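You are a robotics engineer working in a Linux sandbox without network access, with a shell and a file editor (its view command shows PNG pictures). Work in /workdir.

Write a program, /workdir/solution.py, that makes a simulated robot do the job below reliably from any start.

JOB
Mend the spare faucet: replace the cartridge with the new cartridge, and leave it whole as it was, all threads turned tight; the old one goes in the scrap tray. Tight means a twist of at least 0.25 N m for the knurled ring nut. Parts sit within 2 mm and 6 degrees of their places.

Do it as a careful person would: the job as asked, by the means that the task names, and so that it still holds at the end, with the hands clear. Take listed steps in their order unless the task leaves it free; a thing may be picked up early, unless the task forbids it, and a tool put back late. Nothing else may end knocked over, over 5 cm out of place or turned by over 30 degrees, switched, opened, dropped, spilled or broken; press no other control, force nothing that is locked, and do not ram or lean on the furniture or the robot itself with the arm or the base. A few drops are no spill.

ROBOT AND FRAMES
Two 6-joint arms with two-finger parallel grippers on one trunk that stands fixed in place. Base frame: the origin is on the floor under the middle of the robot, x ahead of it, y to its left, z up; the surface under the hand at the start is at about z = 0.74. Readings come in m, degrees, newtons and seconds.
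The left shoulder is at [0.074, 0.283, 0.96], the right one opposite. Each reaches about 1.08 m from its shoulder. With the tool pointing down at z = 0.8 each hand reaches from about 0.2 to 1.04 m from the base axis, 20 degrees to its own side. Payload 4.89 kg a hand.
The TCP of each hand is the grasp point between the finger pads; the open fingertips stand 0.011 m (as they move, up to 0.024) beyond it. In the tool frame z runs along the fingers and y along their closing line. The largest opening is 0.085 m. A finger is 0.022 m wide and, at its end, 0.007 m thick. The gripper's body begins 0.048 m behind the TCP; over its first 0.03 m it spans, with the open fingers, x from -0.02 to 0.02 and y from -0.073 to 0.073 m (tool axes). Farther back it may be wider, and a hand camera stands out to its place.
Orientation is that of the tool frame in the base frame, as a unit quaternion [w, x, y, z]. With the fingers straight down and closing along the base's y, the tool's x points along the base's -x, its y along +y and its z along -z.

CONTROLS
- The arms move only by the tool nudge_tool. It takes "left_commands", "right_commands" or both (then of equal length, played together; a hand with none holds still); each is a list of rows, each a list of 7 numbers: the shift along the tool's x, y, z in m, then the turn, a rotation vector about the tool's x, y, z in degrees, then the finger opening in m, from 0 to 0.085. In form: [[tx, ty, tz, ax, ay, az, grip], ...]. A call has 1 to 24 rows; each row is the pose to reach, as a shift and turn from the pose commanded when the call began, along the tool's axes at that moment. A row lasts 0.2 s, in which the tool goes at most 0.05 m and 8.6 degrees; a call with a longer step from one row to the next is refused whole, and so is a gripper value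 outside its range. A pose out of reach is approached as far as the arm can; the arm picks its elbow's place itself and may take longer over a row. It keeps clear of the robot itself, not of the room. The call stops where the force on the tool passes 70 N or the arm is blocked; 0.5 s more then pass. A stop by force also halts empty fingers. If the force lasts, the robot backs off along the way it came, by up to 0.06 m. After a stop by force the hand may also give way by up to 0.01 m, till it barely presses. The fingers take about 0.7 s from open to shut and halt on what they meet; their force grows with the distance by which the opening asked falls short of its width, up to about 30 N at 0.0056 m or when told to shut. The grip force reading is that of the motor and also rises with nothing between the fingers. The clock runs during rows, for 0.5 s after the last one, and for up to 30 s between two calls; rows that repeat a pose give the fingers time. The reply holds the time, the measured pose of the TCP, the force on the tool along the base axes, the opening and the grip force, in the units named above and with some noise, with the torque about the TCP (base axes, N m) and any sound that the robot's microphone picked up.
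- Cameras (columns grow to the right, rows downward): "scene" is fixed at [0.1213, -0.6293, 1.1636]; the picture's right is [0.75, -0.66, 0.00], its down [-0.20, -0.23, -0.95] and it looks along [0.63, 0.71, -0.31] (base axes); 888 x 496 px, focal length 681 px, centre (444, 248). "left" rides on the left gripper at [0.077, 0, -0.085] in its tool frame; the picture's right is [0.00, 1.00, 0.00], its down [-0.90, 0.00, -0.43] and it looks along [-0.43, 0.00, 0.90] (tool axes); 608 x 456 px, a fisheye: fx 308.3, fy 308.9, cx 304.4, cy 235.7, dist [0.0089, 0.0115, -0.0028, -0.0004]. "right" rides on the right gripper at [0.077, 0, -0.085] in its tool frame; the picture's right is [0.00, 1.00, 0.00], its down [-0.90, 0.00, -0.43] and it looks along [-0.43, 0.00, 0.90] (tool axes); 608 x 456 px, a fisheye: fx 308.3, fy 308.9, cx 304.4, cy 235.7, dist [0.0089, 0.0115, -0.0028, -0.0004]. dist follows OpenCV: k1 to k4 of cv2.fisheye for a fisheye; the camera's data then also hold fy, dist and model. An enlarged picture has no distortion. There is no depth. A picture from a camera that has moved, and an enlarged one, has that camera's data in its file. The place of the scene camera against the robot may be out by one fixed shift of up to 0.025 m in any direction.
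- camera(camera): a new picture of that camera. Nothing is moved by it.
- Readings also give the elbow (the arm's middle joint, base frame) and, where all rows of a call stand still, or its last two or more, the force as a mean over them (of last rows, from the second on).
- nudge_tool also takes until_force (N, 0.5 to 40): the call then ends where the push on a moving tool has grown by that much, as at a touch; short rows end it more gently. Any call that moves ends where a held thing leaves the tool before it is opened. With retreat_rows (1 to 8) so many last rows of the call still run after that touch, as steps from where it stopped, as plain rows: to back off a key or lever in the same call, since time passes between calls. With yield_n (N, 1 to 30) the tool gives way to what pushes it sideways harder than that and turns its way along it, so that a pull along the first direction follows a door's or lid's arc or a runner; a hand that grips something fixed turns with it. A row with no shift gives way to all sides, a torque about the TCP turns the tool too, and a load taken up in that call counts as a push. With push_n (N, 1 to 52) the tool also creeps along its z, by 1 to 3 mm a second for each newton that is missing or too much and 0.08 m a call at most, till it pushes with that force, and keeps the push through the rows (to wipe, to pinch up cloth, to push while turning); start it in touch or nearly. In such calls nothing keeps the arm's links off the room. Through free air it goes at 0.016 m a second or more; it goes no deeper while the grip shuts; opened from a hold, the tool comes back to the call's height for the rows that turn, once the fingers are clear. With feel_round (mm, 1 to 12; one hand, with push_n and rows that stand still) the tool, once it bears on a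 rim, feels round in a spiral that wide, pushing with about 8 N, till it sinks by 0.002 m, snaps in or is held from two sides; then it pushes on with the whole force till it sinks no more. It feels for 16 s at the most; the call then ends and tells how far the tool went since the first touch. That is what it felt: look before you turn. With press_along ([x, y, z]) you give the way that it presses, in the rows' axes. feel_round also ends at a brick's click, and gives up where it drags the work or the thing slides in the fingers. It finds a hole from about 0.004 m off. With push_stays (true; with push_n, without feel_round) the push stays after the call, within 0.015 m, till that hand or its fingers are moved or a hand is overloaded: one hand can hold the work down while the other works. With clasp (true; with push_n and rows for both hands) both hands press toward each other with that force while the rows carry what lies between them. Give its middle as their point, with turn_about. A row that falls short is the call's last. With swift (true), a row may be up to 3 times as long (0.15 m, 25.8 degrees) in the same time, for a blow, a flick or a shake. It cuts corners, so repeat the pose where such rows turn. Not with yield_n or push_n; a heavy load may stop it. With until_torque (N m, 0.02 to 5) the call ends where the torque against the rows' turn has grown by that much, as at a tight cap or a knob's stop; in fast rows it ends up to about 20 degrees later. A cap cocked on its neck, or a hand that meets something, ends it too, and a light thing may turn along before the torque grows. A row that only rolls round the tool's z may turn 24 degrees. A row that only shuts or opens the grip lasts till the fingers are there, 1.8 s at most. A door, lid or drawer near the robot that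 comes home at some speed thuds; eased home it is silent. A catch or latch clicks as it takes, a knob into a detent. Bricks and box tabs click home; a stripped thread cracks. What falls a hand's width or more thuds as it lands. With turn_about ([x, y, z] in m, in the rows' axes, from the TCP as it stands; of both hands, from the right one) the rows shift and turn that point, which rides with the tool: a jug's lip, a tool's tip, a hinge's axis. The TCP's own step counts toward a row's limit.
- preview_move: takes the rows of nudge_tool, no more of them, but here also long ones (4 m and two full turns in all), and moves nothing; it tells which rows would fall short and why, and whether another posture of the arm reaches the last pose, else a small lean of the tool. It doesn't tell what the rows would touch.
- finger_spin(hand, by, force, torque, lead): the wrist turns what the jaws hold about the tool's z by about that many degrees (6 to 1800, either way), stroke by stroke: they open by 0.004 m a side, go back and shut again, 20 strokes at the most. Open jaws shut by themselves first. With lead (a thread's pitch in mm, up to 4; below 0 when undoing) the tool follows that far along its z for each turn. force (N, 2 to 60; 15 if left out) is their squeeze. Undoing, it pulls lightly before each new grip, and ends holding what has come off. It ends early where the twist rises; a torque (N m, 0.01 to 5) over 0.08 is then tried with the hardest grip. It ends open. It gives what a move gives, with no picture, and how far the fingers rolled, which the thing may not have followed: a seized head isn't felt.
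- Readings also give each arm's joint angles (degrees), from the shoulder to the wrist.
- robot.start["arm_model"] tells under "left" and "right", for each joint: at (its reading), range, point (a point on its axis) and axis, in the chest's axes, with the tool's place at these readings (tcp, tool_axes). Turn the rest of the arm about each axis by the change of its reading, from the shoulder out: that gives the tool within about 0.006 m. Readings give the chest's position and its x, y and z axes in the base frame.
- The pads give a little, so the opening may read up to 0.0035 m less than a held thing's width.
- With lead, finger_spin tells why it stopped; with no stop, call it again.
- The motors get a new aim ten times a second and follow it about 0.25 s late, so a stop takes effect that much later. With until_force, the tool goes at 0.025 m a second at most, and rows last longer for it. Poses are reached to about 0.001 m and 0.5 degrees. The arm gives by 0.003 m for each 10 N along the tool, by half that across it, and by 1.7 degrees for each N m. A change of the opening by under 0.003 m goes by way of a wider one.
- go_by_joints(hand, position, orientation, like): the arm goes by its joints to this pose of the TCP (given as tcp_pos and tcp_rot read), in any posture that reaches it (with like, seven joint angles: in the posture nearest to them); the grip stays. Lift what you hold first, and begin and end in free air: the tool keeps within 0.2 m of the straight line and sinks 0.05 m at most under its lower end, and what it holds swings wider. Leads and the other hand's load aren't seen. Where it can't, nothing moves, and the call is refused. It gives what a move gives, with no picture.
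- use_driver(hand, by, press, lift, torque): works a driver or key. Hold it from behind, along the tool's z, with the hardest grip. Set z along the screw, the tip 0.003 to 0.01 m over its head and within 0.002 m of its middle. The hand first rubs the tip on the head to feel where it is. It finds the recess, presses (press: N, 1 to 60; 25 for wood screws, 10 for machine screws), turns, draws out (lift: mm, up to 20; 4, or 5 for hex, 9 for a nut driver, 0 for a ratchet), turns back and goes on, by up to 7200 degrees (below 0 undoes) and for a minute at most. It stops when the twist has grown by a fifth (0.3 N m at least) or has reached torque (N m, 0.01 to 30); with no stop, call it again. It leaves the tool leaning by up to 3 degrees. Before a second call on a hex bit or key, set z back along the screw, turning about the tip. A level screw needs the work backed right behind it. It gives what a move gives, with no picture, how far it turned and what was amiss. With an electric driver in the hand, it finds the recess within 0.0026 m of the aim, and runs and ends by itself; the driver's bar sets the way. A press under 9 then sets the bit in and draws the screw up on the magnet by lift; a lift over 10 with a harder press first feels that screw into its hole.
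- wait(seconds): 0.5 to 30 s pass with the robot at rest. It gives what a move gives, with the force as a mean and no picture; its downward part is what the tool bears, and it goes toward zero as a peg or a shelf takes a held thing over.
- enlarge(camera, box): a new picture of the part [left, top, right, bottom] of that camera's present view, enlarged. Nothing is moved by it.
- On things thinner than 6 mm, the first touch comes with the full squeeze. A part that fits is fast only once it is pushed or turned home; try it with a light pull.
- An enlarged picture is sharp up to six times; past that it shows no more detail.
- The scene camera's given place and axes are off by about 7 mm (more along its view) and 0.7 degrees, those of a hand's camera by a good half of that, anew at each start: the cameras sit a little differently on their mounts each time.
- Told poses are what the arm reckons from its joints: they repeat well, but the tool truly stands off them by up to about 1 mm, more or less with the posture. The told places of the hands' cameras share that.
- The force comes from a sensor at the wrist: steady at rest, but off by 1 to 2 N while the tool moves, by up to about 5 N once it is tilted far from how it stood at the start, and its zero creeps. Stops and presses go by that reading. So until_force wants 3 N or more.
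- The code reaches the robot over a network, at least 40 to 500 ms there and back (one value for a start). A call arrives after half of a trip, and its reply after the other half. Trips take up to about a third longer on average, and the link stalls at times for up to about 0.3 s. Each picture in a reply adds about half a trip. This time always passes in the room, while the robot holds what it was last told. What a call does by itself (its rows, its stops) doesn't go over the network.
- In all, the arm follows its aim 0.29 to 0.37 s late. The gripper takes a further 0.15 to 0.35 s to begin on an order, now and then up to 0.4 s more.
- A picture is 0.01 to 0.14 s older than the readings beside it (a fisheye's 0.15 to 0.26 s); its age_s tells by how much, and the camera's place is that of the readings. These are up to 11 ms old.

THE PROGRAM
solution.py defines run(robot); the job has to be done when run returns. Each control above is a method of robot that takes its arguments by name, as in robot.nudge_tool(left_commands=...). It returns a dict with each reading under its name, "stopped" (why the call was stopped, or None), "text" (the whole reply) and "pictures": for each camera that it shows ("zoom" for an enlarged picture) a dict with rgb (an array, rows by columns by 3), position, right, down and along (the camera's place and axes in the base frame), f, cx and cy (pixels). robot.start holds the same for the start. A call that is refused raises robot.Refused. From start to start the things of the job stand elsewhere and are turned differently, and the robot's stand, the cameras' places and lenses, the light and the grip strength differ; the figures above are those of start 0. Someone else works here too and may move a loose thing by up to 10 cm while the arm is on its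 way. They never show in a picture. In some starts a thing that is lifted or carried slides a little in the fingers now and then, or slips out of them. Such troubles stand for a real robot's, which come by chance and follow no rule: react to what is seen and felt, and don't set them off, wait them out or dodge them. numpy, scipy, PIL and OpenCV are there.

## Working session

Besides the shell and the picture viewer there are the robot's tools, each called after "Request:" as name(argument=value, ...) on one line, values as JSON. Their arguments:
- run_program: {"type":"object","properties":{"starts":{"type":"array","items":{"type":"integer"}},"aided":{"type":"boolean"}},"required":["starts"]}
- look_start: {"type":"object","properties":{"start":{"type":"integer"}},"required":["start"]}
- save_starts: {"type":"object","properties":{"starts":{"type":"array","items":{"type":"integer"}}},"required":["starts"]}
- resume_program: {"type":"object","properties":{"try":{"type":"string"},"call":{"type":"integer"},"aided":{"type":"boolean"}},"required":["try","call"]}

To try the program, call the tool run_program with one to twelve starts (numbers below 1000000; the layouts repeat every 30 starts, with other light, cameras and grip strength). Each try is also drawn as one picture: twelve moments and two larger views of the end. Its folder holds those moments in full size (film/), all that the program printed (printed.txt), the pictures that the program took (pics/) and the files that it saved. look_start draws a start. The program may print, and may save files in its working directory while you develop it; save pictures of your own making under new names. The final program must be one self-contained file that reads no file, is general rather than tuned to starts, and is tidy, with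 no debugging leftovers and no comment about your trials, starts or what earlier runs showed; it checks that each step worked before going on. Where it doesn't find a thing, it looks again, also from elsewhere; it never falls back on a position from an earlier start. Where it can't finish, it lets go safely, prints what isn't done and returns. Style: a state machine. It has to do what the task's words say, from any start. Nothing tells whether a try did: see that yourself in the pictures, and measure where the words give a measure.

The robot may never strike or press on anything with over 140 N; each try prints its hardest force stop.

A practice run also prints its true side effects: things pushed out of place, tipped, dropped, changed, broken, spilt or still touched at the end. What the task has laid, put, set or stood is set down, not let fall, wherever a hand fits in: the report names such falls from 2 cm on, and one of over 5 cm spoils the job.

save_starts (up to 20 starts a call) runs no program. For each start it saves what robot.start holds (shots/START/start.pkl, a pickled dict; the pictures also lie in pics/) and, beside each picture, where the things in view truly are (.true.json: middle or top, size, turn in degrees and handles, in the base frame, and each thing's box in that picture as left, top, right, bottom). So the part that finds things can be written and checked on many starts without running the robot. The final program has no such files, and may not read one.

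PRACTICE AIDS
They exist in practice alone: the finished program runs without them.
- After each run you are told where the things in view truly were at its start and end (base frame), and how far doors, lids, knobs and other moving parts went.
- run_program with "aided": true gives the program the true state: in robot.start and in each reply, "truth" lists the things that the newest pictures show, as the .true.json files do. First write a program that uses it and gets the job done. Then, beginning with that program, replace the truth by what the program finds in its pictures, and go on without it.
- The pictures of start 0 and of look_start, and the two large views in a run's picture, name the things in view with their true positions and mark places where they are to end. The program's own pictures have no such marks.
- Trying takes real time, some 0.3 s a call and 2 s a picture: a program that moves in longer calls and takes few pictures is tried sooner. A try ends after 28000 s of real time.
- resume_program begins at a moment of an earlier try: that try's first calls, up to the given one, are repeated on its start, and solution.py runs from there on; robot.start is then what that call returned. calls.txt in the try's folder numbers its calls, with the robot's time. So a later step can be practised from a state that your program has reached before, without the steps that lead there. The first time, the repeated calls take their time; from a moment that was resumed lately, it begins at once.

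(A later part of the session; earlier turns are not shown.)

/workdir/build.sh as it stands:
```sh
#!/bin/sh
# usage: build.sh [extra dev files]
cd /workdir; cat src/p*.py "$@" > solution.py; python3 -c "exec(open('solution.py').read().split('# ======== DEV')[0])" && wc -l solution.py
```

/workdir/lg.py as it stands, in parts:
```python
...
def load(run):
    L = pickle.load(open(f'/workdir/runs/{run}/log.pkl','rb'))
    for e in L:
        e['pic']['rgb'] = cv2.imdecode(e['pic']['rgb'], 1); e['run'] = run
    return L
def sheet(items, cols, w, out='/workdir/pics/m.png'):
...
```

```bash
cd /workdir && ./build.sh && ls runs | tail -5 && df -h /workdir | tail -1 && du -sh runs
```

```text
1367 solution.py
019_start5
019_start6
019_start9
020_start32
020_start34
/dev/vda        252G  2.0G   80G   3% /
547M	runs
```

Request:
run_program(starts=[38,41])

```text
start 38: the program ran to its end; ended at 613 s after 322 calls; force stops 0; side effects: none; picture: runs/021_start38/film.png
truly, at the start (base frame, m): spare faucet middle [0.756, 0.089, 0.796], turned -120.0 degrees; new cartridge middle [0.706, 0.382, 0.779], turned -26.0 degrees; faucet dome middle [0.793, 0.068, 0.857], turned -120.0 degrees; faucet lever middle [0.764, 0.084, 0.889], turned -120.0 degrees; scrap tray top [0.775, -0.297, 0.744], turned -98.0 degrees; scrap tray middle [0.775, -0.297, 0.75], turned -98.0 degrees
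truly, at the end (base frame, m): spare faucet middle [0.756, 0.089, 0.796], turned -120.0 degrees; new cartridge middle [0.792, 0.068, 0.859], turned -121.0 degrees; knurled ring nut middle [0.793, 0.068, 0.855], turned 120.0 degrees; faucet dome middle [0.793, 0.068, 0.857], turned -121.0 degrees; faucet lever middle [0.764, 0.084, 0.889], turned -120.0 degrees; cartridge middle [0.774, -0.297, 0.779], turned -90.0 degrees; scrap tray top [0.775, -0.297, 0.744], turned -98.0 degrees
grasp: the dome is not where it was
The faucet is mended.

start 41: the program ran to its end; ended at 528 s after 309 calls; force stops 0; side effects: none; picture: runs/021_start41/film.png
truly, at the start (base frame, m): spare faucet middle [0.721, 0.023, 0.796], turned -79.0 degrees; new cartridge middle [0.688, 0.337, 0.779], turned -84.0 degrees; faucet dome middle [0.762, 0.032, 0.857], turned -79.0 degrees; faucet lever middle [0.73, 0.025, 0.889], turned -79.0 degrees; cartridge middle [0.762, 0.032, 0.859], turned -79.0 degrees; scrap tray top [0.749, -0.318, 0.744], turned -86.0 degrees; scrap tray middle [0.749, -0.318, 0.75], turned -86.0 degrees; parts tray middle [0.725, 0.363, 0.746], turned -97.0 degrees
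truly, at the end (base frame, m): spare faucet middle [0.721, 0.024, 0.796], turned -79.0 degrees; new cartridge middle [0.763, 0.032, 0.859], turned -79.0 degrees; faucet dome middle [0.763, 0.032, 0.857], turned -80.0 degrees; faucet lever middle [0.73, 0.025, 0.889], turned -78.0 degrees; cartridge middle [0.749, -0.32, 0.779], turned -90.0 degrees; scrap tray top [0.749, -0.318, 0.744], turned -86.0 degrees; parts tray middle [0.725, 0.363, 0.746], turned -97.0 degrees; scrap tray middle [0.749, -0.318, 0.75], turned -86.0 degrees
grasp: the lever is not where it was
The faucet is mended.
```

```bash
cd /workdir && cp solution.py fallback_v1.py && ./build.sh dev.py
```

```text
1434 solution.py
```

Request:
run_program(starts=[30,31,33,35,36,37,39,40,42,43,44,45], aided=true)

```text
start 30: the program ran to its end; ended at 501 s after 358 calls; force stops 0; side effects: none; picture: runs/022_start30/film.png
truly, at the start (base frame, m): spare faucet middle [0.723, 0.088, 0.796], turned -62.0 degrees; new cartridge middle [0.67, 0.293, 0.779], turned -26.0 degrees; faucet dome middle [0.761, 0.108, 0.857], turned -62.0 degrees; faucet lever middle [0.731, 0.093, 0.889], turned -62.0 degrees; cartridge middle [0.761, 0.108, 0.859], turned -62.0 degrees; scrap tray top [0.728, -0.297, 0.744], turned -87.0 degrees; parts tray middle [0.684, 0.366, 0.746], turned -95.0 degrees; scrap tray middle [0.728, -0.297, 0.75], turned -87.0 degrees
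truly, at the end (base frame, m): spare faucet middle [0.723, 0.088, 0.796], turned -62.0 degrees; new cartridge middle [0.76, 0.109, 0.859], turned -62.0 degrees; knurled ring nut middle [0.5, 0.18, 0.749], turned 164.0 degrees; faucet dome middle [0.539, 0.08, 0.757], turned -90.0 degrees; faucet lever middle [0.508, -0.019, 0.751], turned -92.0 degrees; cartridge middle [0.729, -0.297, 0.779], turned -90.0 degrees; scrap tray top [0.728, -0.297, 0.744], turned -87.0 degrees; parts tray middle [0.684, 0.366, 0.746], turned -95.0 degrees; scrap tray middle [0.728, -0.297, 0.75], turned -87.0 degrees; dish soap bar middle [0.655, -0.7, 0.748], turned -87.0 degrees
check: the new cartridge is not on the faucet
search: the new cartridge is nowhere to be seen
search: the new cartridge is nowhere to be seen
Stopping: too many setbacks with the new cartridge.
Not done: the new cartridge is not fitted anew; the ring nut is not fitted anew; the dome is not fitted anew; the lever is not fitted anew.
t 500.6 cpu 61

start 31: the program ran to its end; ended at 459 s after 294 calls; force stops 0; side effects: none; picture: runs/022_start31/film.png
truly, at the start (base frame, m): spare faucet middle [0.712, 0.016, 0.796], turned -100.0 degrees; new cartridge middle [0.792, 0.4, 0.779], turned 143.0 degrees; faucet dome middle [0.754, 0.008, 0.857], turned -100.0 degrees; faucet lever middle [0.721, 0.014, 0.889], turned -100.0 degrees; scrap tray top [0.865, -0.271, 0.744], turned -68.0 degrees; parts tray middle [0.806, 0.46, 0.746], turned -103.0 degrees
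truly, at the end (base frame, m): spare faucet middle [0.712, 0.016, 0.796], turned -100.0 degrees; new cartridge middle [0.754, 0.008, 0.859], turned 80.0 degrees; knurled ring nut middle [0.478, 0.101, 0.749], turned 163.0 degrees; faucet dome middle [0.539, 0.02, 0.757], turned -90.0 degrees; faucet lever middle [0.505, -0.079, 0.751], turned -90.0 degrees; cartridge middle [0.864, -0.271, 0.779], turned -90.0 degrees; scrap tray top [0.865, -0.271, 0.744], turned -68.0 degrees; dish soap bar middle [0.705, -0.65, 0.748], turned -87.0 degrees
check: the new cartridge is not on the faucet
grasp: the new cartridge is not where it was
grasp: the new cartridge is not where it was
search: the new cartridge is nowhere to be seen
grasp: the new cartridge is not where it was
Stopping: too many setbacks with the new cartridge.
Not done: the new cartridge is not fitted anew; the ring nut is not fitted anew; the dome is not fitted anew; the lever is not fitted anew.
t 459.1 cpu 48

start 33: the program ran to its end; ended at 621 s after 360 calls; force stops 0; side effects: none; picture: runs/022_start33/film.png
truly, at the start (base frame, m): spare faucet middle [0.645, 0.056, 0.796], turned -137.0 degrees; new cartridge middle [0.554, 0.304, 0.779], turned 70.0 degrees; faucet dome middle [0.674, 0.025, 0.857], turned -137.0 degrees; faucet lever middle [0.652, 0.049, 0.889], turned -137.0 degrees; cartridge middle [0.674, 0.025, 0.859], turned -137.0 degrees; scrap tray top [0.668, -0.225, 0.744], turned -121.0 degrees; parts tray middle [0.634, 0.41, 0.746], turned -91.0 degrees; scrap tray middle [0.668, -0.225, 0.75], turned -121.0 degrees
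truly, at the end (base frame, m): spare faucet middle [0.645, 0.056, 0.796], turned -137.0 degrees; new cartridge middle [0.674, 0.025, 0.859], turned 43.0 degrees; knurled ring nut middle [0.46, 0.119, 0.749], turned 163.0 degrees; faucet dome middle [0.458, 0.02, 0.757], turned -90.0 degrees; faucet lever middle [0.426, -0.08, 0.751], turned -91.0 degrees; cartridge middle [0.667, -0.225, 0.779], turned -90.0 degrees; scrap tray top [0.668, -0.225, 0.744], turned -121.0 degrees; parts tray middle [0.634, 0.41, 0.746], turned -91.0 degrees; scrap tray middle [0.668, -0.225, 0.75], turned -121.0 degrees; dish soap bar middle [0.605, -0.7, 0.748], turned -87.0 degrees
check: the new cartridge is not on the faucet
search: the new cartridge is nowhere to be seen
grasp: the new cartridge is not where it was
search: the new cartridge is nowhere to be seen
Stopping: too many setbacks with the new cartridge.
Not done: the new cartridge is not fitted anew; the ring nut is not fitted anew; the dome is not fitted anew; the lever is not fitted anew.
t 621.0 cpu 67

start 35: the program ran to its end; ended at 779 s after 448 calls; force stops 0; side effects: none; picture: runs/022_start35/film.png
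truly, at the start (base frame, m): spare faucet middle [0.607, 0.098, 0.796], turned -83.0 degrees; new cartridge middle [0.774, 0.381, 0.779], turned 12.0 degrees; faucet dome middle [0.649, 0.103, 0.857], turned -83.0 degrees; faucet lever middle [0.616, 0.099, 0.889], turned -83.0 degrees; scrap tray top [0.84, -0.276, 0.744], turned -92.0 degrees; parts tray middle [0.704, 0.471, 0.746], turned -77.0 degrees; scrap tray middle [0.84, -0.276, 0.75], turned -92.0 degrees
truly, at the end (base frame, m): spare faucet middle [0.607, 0.097, 0.796], turned -83.0 degrees; new cartridge middle [0.65, 0.102, 0.859], turned 96.0 degrees; knurled ring nut middle [0.649, 0.103, 0.855], turned 154.0 degrees; faucet dome middle [0.649, 0.103, 0.857], turned -83.0 degrees; faucet lever middle [0.617, 0.099, 0.889], turned -84.0 degrees; cartridge middle [0.841, -0.275, 0.779], turned -90.0 degrees; scrap tray top [0.84, -0.276, 0.744], turned -92.0 degrees; parts tray middle [0.704, 0.471, 0.746], turned -77.0 degrees; dish soap bar middle [0.655, -0.65, 0.748], turned -87.0 degrees
check: the new cartridge is not on the faucet
search: the new cartridge is nowhere to be seen
grasp: the new cartridge is not where it was
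lift: the dome slipped out of the fingers
The faucet is mended.
t 778.9 cpu 65

start 36: the program ran to its end; ended at 427 s after 257 calls; force stops 0; side effects: none; picture: runs/022_start36/film.png
truly, at the start (base frame, m): spare faucet middle [0.759, -0.029, 0.796], turned -107.0 degrees; new cartridge middle [0.637, 0.267, 0.779], turned -140.0 degrees; faucet dome middle [0.799, -0.042, 0.857], turned -107.0 degrees; faucet lever middle [0.768, -0.032, 0.889], turned -107.0 degrees; cartridge middle [0.799, -0.042, 0.859], turned -107.0 degrees; scrap tray top [0.778, -0.298, 0.744], turned -112.0 degrees; scrap tray middle [0.778, -0.298, 0.75], turned -112.0 degrees
truly, at the end (base frame, m): spare faucet middle [0.759, -0.029, 0.796], turned -107.0 degrees; new cartridge middle [0.799, -0.042, 0.859], turned -108.0 degrees; knurled ring nut middle [0.707, -0.062, 0.761], turned 63.0 degrees; faucet dome middle [0.587, -0.019, 0.757], turned -90.0 degrees; faucet lever middle [0.546, -0.12, 0.751], turned -90.0 degrees; cartridge middle [0.777, -0.298, 0.779], turned -90.0 degrees; scrap tray top [0.778, -0.299, 0.744], turned -112.0 degrees; parts tray middle [0.76, 0.363, 0.746], turned -95.0 degrees
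park: the dome slipped out of the fingers
park: the ring nut slipped out of the fingers
grasp: the ring nut is not where it was
grasp: the ring nut is not where it was
grasp: the fingers met something on the way to the ring nut
grasp: the fingers met something on the way to the ring nut
grasp: the fingers met something on the way to the ring nut
grasp: the fingers met something on the way to the ring nut
grasp: the ring nut is not where it was
grasp: the ring nut is not where it was
Stopping: too many setbacks with the ring nut.
Not done: the ring nut is not fitted anew; the dome is not fitted anew; the lever is not fitted anew.
t 427.2 cpu 40

start 37: the program ran to its end; ended at 548 s after 328 calls; force stops 0; side effects: none; picture: runs/022_start37/film.png
truly, at the start (base frame, m): spare faucet middle [0.631, 0.025, 0.796], turned -42.0 degrees; new cartridge middle [0.605, 0.255, 0.775], turned 31.0 degrees; faucet dome middle [0.659, 0.057, 0.857], turned -42.0 degrees; faucet lever middle [0.637, 0.032, 0.889], turned -42.0 degrees; scrap tray top [0.646, -0.258, 0.744], turned -97.0 degrees; parts tray middle [0.642, 0.449, 0.746], turned -91.0 degrees; scrap tray middle [0.646, -0.258, 0.75], turned -97.0 degrees
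truly, at the end (base frame, m): spare faucet middle [0.631, 0.026, 0.796], turned -42.0 degrees; new cartridge middle [0.659, 0.058, 0.859], turned 139.0 degrees; knurled ring nut middle [0.659, 0.058, 0.855], turned 143.0 degrees; faucet dome middle [0.659, 0.058, 0.857], turned -41.0 degrees; faucet lever middle [0.638, 0.033, 0.889], turned -41.0 degrees; cartridge middle [0.645, -0.259, 0.779], turned -90.0 degrees; scrap tray top [0.646, -0.258, 0.744], turned -97.0 degrees; parts tray middle [0.642, 0.449, 0.746], turned -91.0 degrees; dish soap bar middle [0.605, -0.6, 0.748], turned -87.0 degrees; scrap tray middle [0.646, -0.258, 0.75], turned -97.0 degrees
The faucet is mended.
t 547.5 cpu 39

start 39: the program ran to its end; ended at 638 s after 392 calls; force stops 0; side effects: none; picture: runs/022_start39/film.png
truly, at the start (base frame, m): spare faucet middle [0.775, -0.021, 0.796], turned -51.0 degrees; new cartridge middle [0.652, 0.355, 0.779], turned 129.0 degrees; faucet dome middle [0.808, 0.006, 0.857], turned -51.0 degrees; faucet lever middle [0.782, -0.015, 0.889], turned -51.0 degrees; scrap tray top [0.937, -0.331, 0.744], turned -60.0 degrees; parts tray middle [0.765, 0.329, 0.746], turned -103.0 degrees; scrap tray middle [0.937, -0.331, 0.75], turned -60.0 degrees
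truly, at the end (base frame, m): spare faucet middle [0.775, -0.021, 0.796], turned -51.0 degrees; new cartridge middle [0.808, 0.006, 0.859], turned 129.0 degrees; knurled ring nut middle [0.519, 0.079, 0.749], turned 127.0 degrees; faucet dome middle [0.6, 0.019, 0.757], turned -90.0 degrees; faucet lever middle [0.567, -0.08, 0.751], turned -90.0 degrees; cartridge middle [0.937, -0.332, 0.779], turned -90.0 degrees; scrap tray top [0.937, -0.331, 0.744], turned -60.0 degrees; parts tray middle [0.765, 0.329, 0.746], turned -103.0 degrees
check: the new cartridge is not on the faucet
search: the new cartridge is nowhere to be seen
grasp: the new cartridge is not where it was
search: the new cartridge is nowhere to be seen
Stopping: too many setbacks with the new cartridge.
Not done: the new cartridge is not fitted anew; the ring nut is not fitted anew; the dome is not fitted anew; the lever is not fitted anew.
t 637.6 cpu 63

start 40: the program ran to its end; ended at 480 s after 351 calls; force stops 0; side effects: none; picture: runs/022_start40/film.png
truly, at the start (base frame, m): spare faucet middle [0.649, -0.095, 0.796], turned -72.0 degrees; new cartridge middle [0.598, 0.331, 0.779], turned 85.0 degrees; faucet dome middle [0.689, -0.082, 0.857], turned -72.0 degrees; faucet lever middle [0.658, -0.092, 0.889], turned -72.0 degrees; scrap tray top [0.693, -0.368, 0.744], turned -117.0 degrees; parts tray middle [0.738, 0.368, 0.746], turned -104.0 degrees
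truly, at the end (base frame, m): spare faucet middle [0.649, -0.095, 0.796], turned -72.0 degrees; new cartridge middle [0.64, 0.392, 0.762], turned 178.0 degrees; knurled ring nut middle [0.459, 0.1, 0.749], turned 159.0 degrees; faucet dome middle [0.48, -0.019, 0.757], turned -90.0 degrees; faucet lever middle [0.447, -0.12, 0.751], turned -89.0 degrees; cartridge middle [0.694, -0.366, 0.779], turned -90.0 degrees; scrap tray top [0.693, -0.368, 0.744], turned -117.0 degrees; scrap tray middle [0.693, -0.368, 0.75], turned -117.0 degrees; parts tray middle [0.738, 0.368, 0.746], turned -104.0 degrees
lift: the new cartridge slipped out of the fingers
search: the new cartridge is nowhere to be seen
search: the new cartridge is nowhere to be seen
Stopping: too many setbacks with the new cartridge.
Not done: the new cartridge is not fitted anew; the ring nut is not fitted anew; the dome is not fitted anew; the lever is not fitted anew.
t 479.6 cpu 57

start 42: the program ran to its end; ended at 538 s after 307 calls; force stops 0; side effects: none; picture: runs/022_start42/film.png
truly, at the start (base frame, m): spare faucet middle [0.623, 0.052, 0.796], turned -71.0 degrees; new cartridge middle [0.568, 0.336, 0.779], turned -32.0 degrees; faucet dome middle [0.664, 0.066, 0.857], turned -71.0 degrees; faucet lever middle [0.632, 0.055, 0.889], turned -71.0 degrees; scrap tray top [0.746, -0.345, 0.744], turned -79.0 degrees
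truly, at the end (base frame, m): spare faucet middle [0.624, 0.053, 0.796], turned -71.0 degrees; new cartridge middle [0.664, 0.067, 0.859], turned -72.0 degrees; knurled ring nut middle [0.664, 0.067, 0.855], turned 146.0 degrees; faucet dome middle [0.664, 0.067, 0.857], turned -71.0 degrees; faucet lever middle [0.633, 0.056, 0.889], turned -71.0 degrees; cartridge middle [0.747, -0.345, 0.779], turned -90.0 degrees; scrap tray top [0.746, -0.345, 0.744], turned -79.0 degrees; parts tray middle [0.703, 0.416, 0.746], turned -88.0 degrees; scrap tray middle [0.746, -0.345, 0.75], turned -79.0 degrees; dish soap bar middle [0.605, -0.7, 0.748], turned -87.0 degrees
The faucet is mended.
t 537.8 cpu 40

start 43: the program ran to its end; ended at 558 s after 293 calls; force stops 0; side effects: none; picture: runs/022_start43/film.png
truly, at the start (base frame, m): spare faucet middle [0.736, 0.021, 0.796], turned -91.0 degrees; new cartridge middle [0.639, 0.225, 0.775], turned 163.0 degrees; faucet dome middle [0.779, 0.02, 0.857], turned -91.0 degrees; faucet lever middle [0.746, 0.021, 0.889], turned -91.0 degrees; cartridge middle [0.779, 0.02, 0.859], turned -91.0 degrees; scrap tray top [0.789, -0.326, 0.744], turned -91.0 degrees
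truly, at the end (base frame, m): spare faucet middle [0.736, 0.021, 0.796], turned -91.0 degrees; new cartridge middle [0.779, 0.02, 0.859], turned 89.0 degrees; knurled ring nut middle [0.779, 0.02, 0.855], turned 146.0 degrees; faucet dome middle [0.779, 0.02, 0.857], turned -91.0 degrees; faucet lever middle [0.746, 0.021, 0.889], turned -91.0 degrees; cartridge middle [0.789, -0.325, 0.779], turned -90.0 degrees; scrap tray top [0.789, -0.326, 0.744], turned -91.0 degrees
The faucet is mended.
t 557.8 cpu 40

start 44: the program ran to its end; ended at 596 s after 387 calls; force stops 0; side effects: none; picture: runs/022_start44/film.png
truly, at the start (base frame, m): spare faucet middle [0.679, 0.096, 0.796], turned -109.0 degrees; new cartridge middle [0.576, 0.336, 0.779], turned -43.0 degrees; faucet dome middle [0.72, 0.082, 0.857], turned -109.0 degrees; faucet lever middle [0.689, 0.093, 0.889], turned -109.0 degrees; scrap tray top [0.724, -0.327, 0.744], turned -72.0 degrees
truly, at the end (base frame, m): spare faucet middle [0.68, 0.096, 0.796], turned -109.0 degrees; new cartridge middle [0.72, 0.082, 0.859], turned -109.0 degrees; knurled ring nut middle [0.441, 0.12, 0.749], turned 164.0 degrees; faucet dome middle [0.52, 0.06, 0.757], turned -90.0 degrees; faucet lever middle [0.487, -0.04, 0.751], turned -90.0 degrees; cartridge middle [0.722, -0.327, 0.779], turned -90.0 degrees; scrap tray top [0.724, -0.327, 0.744], turned -72.0 degrees; parts tray middle [0.736, 0.417, 0.746], turned -100.0 degrees; scrap tray middle [0.724, -0.327, 0.75], turned -72.0 degrees; dish soap bar middle [0.655, -0.7, 0.748], turned -87.0 degrees
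check: the new cartridge is not on the faucet
search: the new cartridge is nowhere to be seen
grasp: the new cartridge is not where it was
search: the new cartridge is nowhere to be seen
Stopping: too many setbacks with the new cartridge.
Not done: the new cartridge is not fitted anew; the ring nut is not fitted anew; the dome is not fitted anew; the lever is not fitted anew.
t 596.2 cpu 69

start 45: the program ran to its end; ended at 511 s after 289 calls; force stops 0; side effects: none; picture: runs/022_start45/film.png
truly, at the start (base frame, m): spare faucet middle [0.633, 0.171, 0.796], turned -103.0 degrees; new cartridge middle [0.612, 0.361, 0.779], turned -105.0 degrees; faucet dome middle [0.674, 0.162, 0.857], turned -103.0 degrees; faucet lever middle [0.642, 0.169, 0.889], turned -103.0 degrees; scrap tray top [0.679, -0.033, 0.744], turned 5.0 degrees; parts tray middle [0.753, 0.454, 0.746], turned -88.0 degrees
truly, at the end (base frame, m): spare faucet middle [0.633, 0.171, 0.796], turned -103.0 degrees; new cartridge middle [0.674, 0.162, 0.859], turned -102.0 degrees; knurled ring nut middle [0.4, 0.02, 0.749], turned 163.0 degrees; faucet dome middle [0.46, 0.08, 0.757], turned -91.0 degrees; faucet lever middle [0.426, 0.18, 0.751], turned -90.0 degrees; cartridge middle [0.678, -0.035, 0.779], turned -90.0 degrees; scrap tray top [0.679, -0.033, 0.744], turned 5.0 degrees; parts tray middle [0.753, 0.454, 0.746], turned -88.0 degrees; dish soap bar middle [0.655, -0.65, 0.748], turned -87.0 degrees
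check: the new cartridge is not on the faucet
search: the new cartridge is nowhere to be seen
grasp: the new cartridge is not where it was
grasp: the new cartridge is not where it was
grasp: the new cartridge is not where it was
Stopping: too many setbacks with the new cartridge.
Not done: the new cartridge is not fitted anew; the ring nut is not fitted anew; the dome is not fitted anew; the lever is not fitted anew.
t 510.9 cpu 54
```

```bash
cd /workdir && cat lg.py && cat dv.py && for s in 30 31 33 35 39 44 45 37 42 43; do echo == $s; grep -v "play\|look " runs/022_start$s/dev.txt | grep -A5 "STATE check new" | head -6 | cut -c1-170; done
```

```text
import pickle, cv2, numpy as np, glob
from PIL import Image, ImageDraw
def load(run):
    L = pickle.load(open(f'/workdir/runs/{run}/log.pkl','rb'))
    for e in L:
        e['pic']['rgb'] = cv2.imdecode(e['pic']['rgb'], 1); e['run'] = run
    return L
def sheet(items, cols, w, out='/workdir/pics/m.png'):
    ims=[]
    for lab, a in items:
        i=Image.fromarray(a); i=i.resize((w,int(i.height*w/i.width)),Image.LANCZOS); ImageDraw.Draw(i).text((3,3),str(lab),fill=(255,255,0)); ims.append(i)
    rows=[ims[i:i+cols] for i in range(0,len(ims),cols)]
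    M=Image.new('RGB',(cols*w,sum(max(i.height for i in r) for r in rows))); y=0
    for r in rows:
        for k,i in enumerate(r): M.paste(i,(k*w,y))
        y+=max(i.height for i in r)
    M.save(out)
import glob,sys,pickle,time
for f in sorted(glob.glob('/workdir/src/p[1-4]_*.py')): exec(compile(open(f).read(),f,'exec'))
import lg
np.set_printoptions(precision=4, suppress=True, linewidth=200)
RUNS=['018_start3','018_start4','018_start7']+['019_start%d'%i for i in (2,5,6,9,10,12,15,17)]
def mkview(e,mount=None):
    return View(e['pic'],mount,[(gripper_shape(e['width']),Pose(*e['pose']))])
def overlay(v,items,sp=1.0*MM,img=None):
    im=(v.rgb.copy() if img is None else img)
    for sh,po in items:
        P,_=v.edges(sh,po,sp)
        for u in v.project(po.carry(P)):
            cv2.circle(im,tuple(np.round(u*16).astype(int)),12,(0,255,0),-1,cv2.LINE_AA,4)
    return im
def tfaucet(T):
    t=T['spare faucet']; y=t['yaw']+90
    return Pose([*(np.array(t['centre'][:2])+0.0425*about_z(y)[:2,0]),TABLE],about_z(y))
== 30
 286.7 STATE check new cartridge
 289.9   faucet 0.96 (759.7 109.0 740.0 y28.6 t0.0) T[[0.723, 0.088, 0.796] y28.0 t0 z0.74] 0.3s
 289.9   warmth 0.14
 289.9   on faucet new cartridge None T[[0.76, 0.109, 0.859] y28.0 t0 z0.824]
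 289.9 TROUBLE Setback('the new cartridge is not on the faucet') T[[0.76, 0.109, 0.859] y28.0 t0 z0.824]
 289.9 STATE withdraw new cartridge
== 31
 303.1 STATE check new cartridge
 306.6   faucet 0.95 (755.0 8.0 739.9 y-10.3 t0.0) T[[0.712, 0.016, 0.796] y-10.0 t0 z0.74] 0.4s
 306.6   warmth 0.06
 306.6   on faucet new cartridge None T[[0.754, 0.008, 0.859] y170.0 t0 z0.824]
 306.6 TROUBLE Setback('the new cartridge is not on the faucet') T[[0.754, 0.008, 0.859] y170.0 t0 z0.824]
 306.6 STATE withdraw new cartridge
== 33
 337.2 STATE check new cartridge
 341.3   faucet 0.96 (674.9 26.4 740.1 y-46.9 t0.0) T[[0.645, 0.056, 0.796] y-47.0 t0 z0.74] 0.4s
 341.3   warmth 0.07
 341.3   on faucet new cartridge None T[[0.674, 0.025, 0.859] y133.0 t0 z0.824]
 341.3 TROUBLE Setback('the new cartridge is not on the faucet') T[[0.674, 0.025, 0.859] y133.0 t0 z0.824]
 341.3 STATE withdraw new cartridge
== 35
 319.8 STATE check new cartridge
 323.6   faucet 0.95 (648.4 102.1 740.0 y7.0 t0.0) T[[0.607, 0.098, 0.796] y7.0 t0 z0.74] 0.3s
 323.6   warmth 0.09
 323.6   on faucet new cartridge None T[[0.649, 0.103, 0.859] y187.0 t0 z0.824]
 323.6 TROUBLE Setback('the new cartridge is not on the faucet') T[[0.649, 0.103, 0.859] y187.0 t0 z0.824]
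 323.6 STATE withdraw new cartridge
== 39
 345.5 STATE check new cartridge
 349.4   faucet 0.94 (808.5 6.7 740.0 y38.7 t0.0) T[[0.775, -0.021, 0.796] y39.0 t0 z0.74] 0.3s
 349.4   warmth 0.13
 349.4   on faucet new cartridge None T[[0.808, 0.006, 0.859] y219.0 t0 z0.824]
 349.4 TROUBLE Setback('the new cartridge is not on the faucet') T[[0.808, 0.006, 0.859] y219.0 t0 z0.824]
 349.4 STATE withdraw new cartridge
== 44
 322.9 STATE check new cartridge
 327.6   faucet 0.95 (720.4 82.9 739.9 y-18.9 t0.0) T[[0.68, 0.096, 0.796] y-19.0 t0 z0.74] 0.4s
 327.6   warmth 0.14
 327.6   on faucet new cartridge None T[[0.72, 0.082, 0.859] y-19.0 t0 z0.824]
 327.6 TROUBLE Setback('the new cartridge is not on the faucet') T[[0.72, 0.082, 0.859] y-19.0 t0 z0.824]
 327.6 STATE withdraw new cartridge
== 45
 337.2 STATE check new cartridge
 341.2   faucet 0.94 (674.0 162.6 739.9 y-12.4 t0.0) T[[0.633, 0.171, 0.796] y-13.0 t0 z0.74] 0.4s
 341.2   warmth 0.05
 341.2   on faucet new cartridge None T[[0.674, 0.162, 0.859] y-12.0 t0 z0.824]
 341.2 TROUBLE Setback('the new cartridge is not on the faucet') T[[0.674, 0.162, 0.859] y-12.0 t0 z0.824]
 341.2 STATE withdraw new cartridge
== 37
 297.0 STATE check new cartridge
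 300.0   faucet 0.95 (658.3 57.8 740.0 y48.2 t0.0) T[[0.631, 0.025, 0.796] y48.0 t0 z0.74] 0.4s
 300.0   warmth 0.00
 300.0   on faucet new cartridge (-0.0 0.1 -0.2 y-2.2 t0.5) T[[0.659, 0.057, 0.859] y228.0 t0 z0.824]
 300.0 STATE choose new cartridge
 300.0 STATE grasp ring nut
== 42
 292.7 STATE check new cartridge
 296.1   faucet 0.95 (662.3 66.7 740.1 y19.0 t0.0) T[[0.623, 0.052, 0.796] y19.0 t0 z0.74] 0.4s
 296.1   warmth 0.05
 296.1   on faucet new cartridge (-0.1 0.1 1.7 y-2.1 t0.4) T[[0.664, 0.066, 0.859] y19.0 t0 z0.824]
 296.1 STATE choose new cartridge
 296.1 STATE grasp ring nut
== 43
 314.6 STATE check new cartridge
 318.4   faucet 0.97 (778.0 20.8 739.9 y-0.9 t0.0) T[[0.736, 0.021, 0.796] y-1.0 t0 z0.74] 0.4s
 318.4   warmth 0.00
 318.4   on faucet new cartridge (0.1 0.0 -0.2 y-2.3 t0.7) T[[0.779, 0.021, 0.859] y179.0 t0 z0.824]
 318.4 STATE choose new cartridge
 318.4 STATE grasp ring nut
```

```bash
cd /workdir && grep -v "look " runs/022_start36/dev.txt | awk '$1>95' | grep -v play | cut -c1-170 | sed -n 1,200p | tail -62; python3 -c "
import lg
L=lg.load('022_start36'); M=lg.load('022_start40'); N=lg.load('022_start30')
print([(i,e['tag'],e['part']) for i,e in enumerate(L)][-26:])
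print([(i,e['tag'],e['part']) for i,e in enumerate(M)][24:40])
print([(i,e['tag'],e['part']) for i,e in enumerate(N) if e['tag']=='check'])
"
```

```text
 302.8   part ring nut 0.38 (595.9 -30.1 740.1 y-5.0 t0.0) T[[0.707, -0.062, 0.761] y153.0 t180 z0.752] 0.2s
 312.1   part ring nut 0.69 (709.9 -64.1 741.4 y-5.0 t0.0) T[[0.707, -0.062, 0.761] y153.0 t180 z0.752] 0.1s
 312.1   warmth 0.58
 312.1 STATE grasp ring nut
 315.3   part ring nut 0.61 (707.9 -61.3 748.1 y-5.0 t0.0) T[[0.707, -0.062, 0.761] y153.0 t180 z0.752] 0.1s
 315.3 TROUBLE Setback('the ring nut is not where it was') T[[0.707, -0.062, 0.761] y153.0 t180 z0.752]
 315.3 STATE withdraw ring nut
 315.3 STATE choose ring nut
 315.3 STATE search ring nut
 325.0   part ring nut 0.64 (704.4 -55.8 735.5 y5.0 t0.0) T[[0.707, -0.062, 0.761] y153.0 t180 z0.752] 0.1s
 326.4   part ring nut 0.40 (593.6 -23.3 743.5 y5.0 t0.0) T[[0.707, -0.062, 0.761] y153.0 t180 z0.752] 0.1s
 327.9   part ring nut 0.63 (822.8 -4.8 745.8 y5.0 t0.0) T[[0.707, -0.062, 0.761] y153.0 t180 z0.752] 0.2s
 329.4   part ring nut 0.40 (610.4 257.8 742.7 y-0.0 t0.0) T[[0.707, -0.062, 0.761] y153.0 t180 z0.752] 0.1s
 339.1   part ring nut 0.70 (710.1 -64.2 741.4 y-5.0 t0.0) T[[0.707, -0.062, 0.761] y153.0 t180 z0.752] 0.2s
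 339.1   warmth 0.58
 339.1 STATE grasp ring nut
 342.3   part ring nut 0.62 (710.7 -60.6 739.4 y-5.0 t0.0) T[[0.707, -0.062, 0.761] y153.0 t180 z0.752] 0.1s
 342.3   warmth 0.68
 348.2 TROUBLE Setback('the fingers met something on the way to the ring nut') T[[0.707, -0.062, 0.761] y153.0 t180 z0.752]
 348.2 STATE withdraw ring nut
 352.3 STATE choose ring nut
 352.3 STATE grasp ring nut
 354.3   part ring nut 0.64 (710.0 -61.0 743.0 y-5.0 t0.0) T[[0.707, -0.062, 0.761] y153.0 t180 z0.752] 0.1s
 354.3   warmth 0.70
 360.2 TROUBLE Setback('the fingers met something on the way to the ring nut') T[[0.707, -0.062, 0.761] y153.0 t180 z0.752]
 360.2 STATE withdraw ring nut
 363.3 STATE choose ring nut
 363.3 STATE grasp ring nut
 365.4   part ring nut 0.63 (710.2 -60.9 741.9 y-5.0 t0.0) T[[0.707, -0.062, 0.761] y153.0 t180 z0.752] 0.1s
 365.4   warmth 0.67
 371.2 TROUBLE Setback('the fingers met something on the way to the ring nut') T[[0.707, -0.062, 0.761] y153.0 t180 z0.752]
 371.2 STATE withdraw ring nut
 374.2 STATE choose ring nut
 374.2 STATE grasp ring nut
 376.3   part ring nut 0.64 (708.0 -62.1 745.5 y-5.0 t0.0) T[[0.707, -0.062, 0.761] y153.0 t180 z0.752] 0.1s
 376.3   warmth 0.68
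 380.1   part ring nut 0.63 (708.8 -59.1 738.4 y-5.0 t0.0) T[[0.707, -0.062, 0.761] y153.0 t180 z0.752] 0.1s
 380.1   warmth 0.70
 383.9   part ring nut 0.63 (711.1 -62.6 737.6 y-5.0 t0.0) T[[0.707, -0.062, 0.761] y153.0 t180 z0.752] 0.1s
 383.9   warmth 0.68
 389.8 TROUBLE Setback('the fingers met something on the way to the ring nut') T[[0.707, -0.062, 0.761] y153.0 t180 z0.752]
 389.8 STATE withdraw ring nut
 393.0 STATE choose ring nut
 393.0 STATE grasp ring nut
 395.1   part ring nut 0.61 (709.7 -63.5 737.7 y-5.0 t0.0) T[[0.707, -0.062, 0.761] y153.0 t180 z0.752] 0.1s
 395.1 TROUBLE Setback('the ring nut is not where it was') T[[0.707, -0.062, 0.761] y153.0 t180 z0.752]
 395.1 STATE withdraw ring nut
 396.9 STATE choose ring nut
 396.9 STATE search ring nut
 406.2   part ring nut 0.64 (705.6 -56.8 740.2 y5.0 t0.0) T[[0.707, -0.062, 0.761] y153.0 t180 z0.752] 0.2s
 407.7   part ring nut 0.52 (582.7 -126.0 739.9 y-5.0 t0.0) T[[0.707, -0.062, 0.761] y153.0 t180 z0.752] 0.1s
 409.1   part ring nut 0.38 (588.5 -18.2 736.7 y-0.0 t0.0) T[[0.707, -0.062, 0.761] y153.0 t180 z0.752] 0.1s
 410.5   part ring nut 0.62 (823.1 -3.4 742.9 y-5.0 t0.0) T[[0.707, -0.062, 0.761] y153.0 t180 z0.752] 0.2s
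 419.9   part ring nut 0.69 (710.0 -64.0 741.2 y-5.0 t0.0) T[[0.707, -0.062, 0.761] y153.0 t180 z0.752] 0.2s
 419.9   warmth 0.63
 419.9 STATE grasp ring nut
 423.1   part ring nut 0.62 (710.4 -60.6 739.7 y-5.0 t0.0) T[[0.707, -0.062, 0.761] y153.0 t180 z0.752] 0.1s
 423.1 TROUBLE Setback('the ring nut is not where it was') T[[0.707, -0.062, 0.761] y153.0 t180 z0.752]
 423.1 STATE withdraw ring nut
 423.1 STATE choose ring nut
 423.1 STATE finish ring nut
 423.1 STATE withdraw ring nut
[(38, 'search', 'ring nut'), (39, 'search', 'ring nut'), (40, 'search', 'ring nut'), (41, 'grasp', 'ring nut'), (42, 'search', 'ring nut'), (43, 'search', 'ring nut'), (44, 'search', 'ring nut'), (45, 'search', 'ring nut'), (46, 'search', 'ring nut'), (47, 'search', 'ring nut'), (48, 'search', 'ring nut'), (49, 'grasp', 'ring nut'), (50, 'grasp', 'ring nut'), (51, 'grasp', 'ring nut'), (52, 'grasp', 'ring nut'), (53, 'grasp', 'ring nut'), (54, 'grasp', 'ring nut'), (55, 'grasp', 'ring nut'), (56, 'search', 'ring nut'), (57, 'search', 'ring nut'), (58, 'search', 'ring nut'), (59, 'search', 'ring nut'), (60, 'search', 'ring nut'), (61, 'search', 'ring nut'), (62, 'search', 'ring nut'), (63, 'grasp', 'ring nut')]
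[(24, 'scrap', 'old cartridge'), (25, 'grasp', 'old cartridge'), (26, 'grasp', 'old cartridge'), (27, 'search', 'new cartridge'), (28, 'search', 'new cartridge'), (29, 'grasp', 'new cartridge'), (30, 'grasp', 'new cartridge'), (31, 'search', 'new cartridge'), (32, 'search', 'new cartridge'), (33, 'search', 'new cartridge'), (34, 'search', 'new cartridge'), (35, 'search', 'new cartridge'), (36, 'search', 'new cartridge'), (37, 'search', 'new cartridge'), (38, 'search', 'new cartridge'), (39, 'search', 'new cartridge')]
[(32, 'check', 'new cartridge')]
```

```bash
cd /workdir && python3 -c "
import lg
L=lg.load('022_start36'); M=lg.load('022_start40'); N=lg.load('022_start30')
it=[(f'36:{i}',L[i]['pic']['rgb']) for i in (38,40,49)]+[(f'40:{i}',M[i]['pic']['rgb']) for i in (27,31,32)]+[('30:32',N[32]['pic']['rgb']),('30:33',N[33]['pic']['rgb']),('40:29',M[29]['pic']['rgb'])]
lg.sheet(it,3,560)
"; grep TROUBLE runs/022_start3[56]/dev.txt | head -7 | cut -c1-150; grep -A14 "slipped" runs/022_start40/dev.txt | cut -c1-150 | tail -8
```

```text
runs/022_start35/dev.txt: 323.6 TROUBLE Setback('the new cartridge is not on the faucet') T[[0.649, 0.103, 0.859] y187.0 t0 z0.824]
runs/022_start35/dev.txt: 438.5 TROUBLE Setback('the new cartridge is nowhere to be seen') T[[0.649, 0.103, 0.859] y187.0 t0 z0.824]
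runs/022_start35/dev.txt: 461.6 TROUBLE Setback('the new cartridge is not where it was') T[[0.649, 0.103, 0.859] y187.0 t0 z0.824]
runs/022_start35/dev.txt: 664.9 TROUBLE Dropped('the dome slipped out of the fingers') T[[0.436, 0.03, 0.757] y0.0 t0 z0.74]
runs/022_start36/dev.txt:  94.7 TROUBLE Dropped('the dome slipped out of the fingers') T[[0.587, -0.019, 0.757] y0.0 t0 z0.74]
runs/022_start36/dev.txt: 162.2 TROUBLE Dropped('the ring nut slipped out of the fingers') T[[0.707, -0.062, 0.761] y153.0 t180 z0.752]
runs/022_start36/dev.txt: 288.5 TROUBLE Setback('the ring nut is not where it was') T[[0.707, -0.062, 0.761] y153.0 t180 z0.752]
 285.1   look 31 left wide
 286.8   look 32 left zoom
 286.8   part new cartridge 0.38 (640.2 369.4 743.0 y161.0 t0.0) T[[0.64, 0.392, 0.762] y268.0 t90 z0.735] 0.7s
 288.9   look 33 left zoom
 288.9   part new cartridge 0.31 (457.9 112.1 740.0 y-0.4 t0.0) T[[0.64, 0.392, 0.762] y268.0 t90 z0.735] 0.2s
 291.2     play 6   l p[ 549.7  500.5 1079.3] yaw -0.1 w 85.2 F[ 0.3 -0.8 -0.3] Tz -0.02
 292.3   look 34 left wide
 294.0   look 35 left zoom
```

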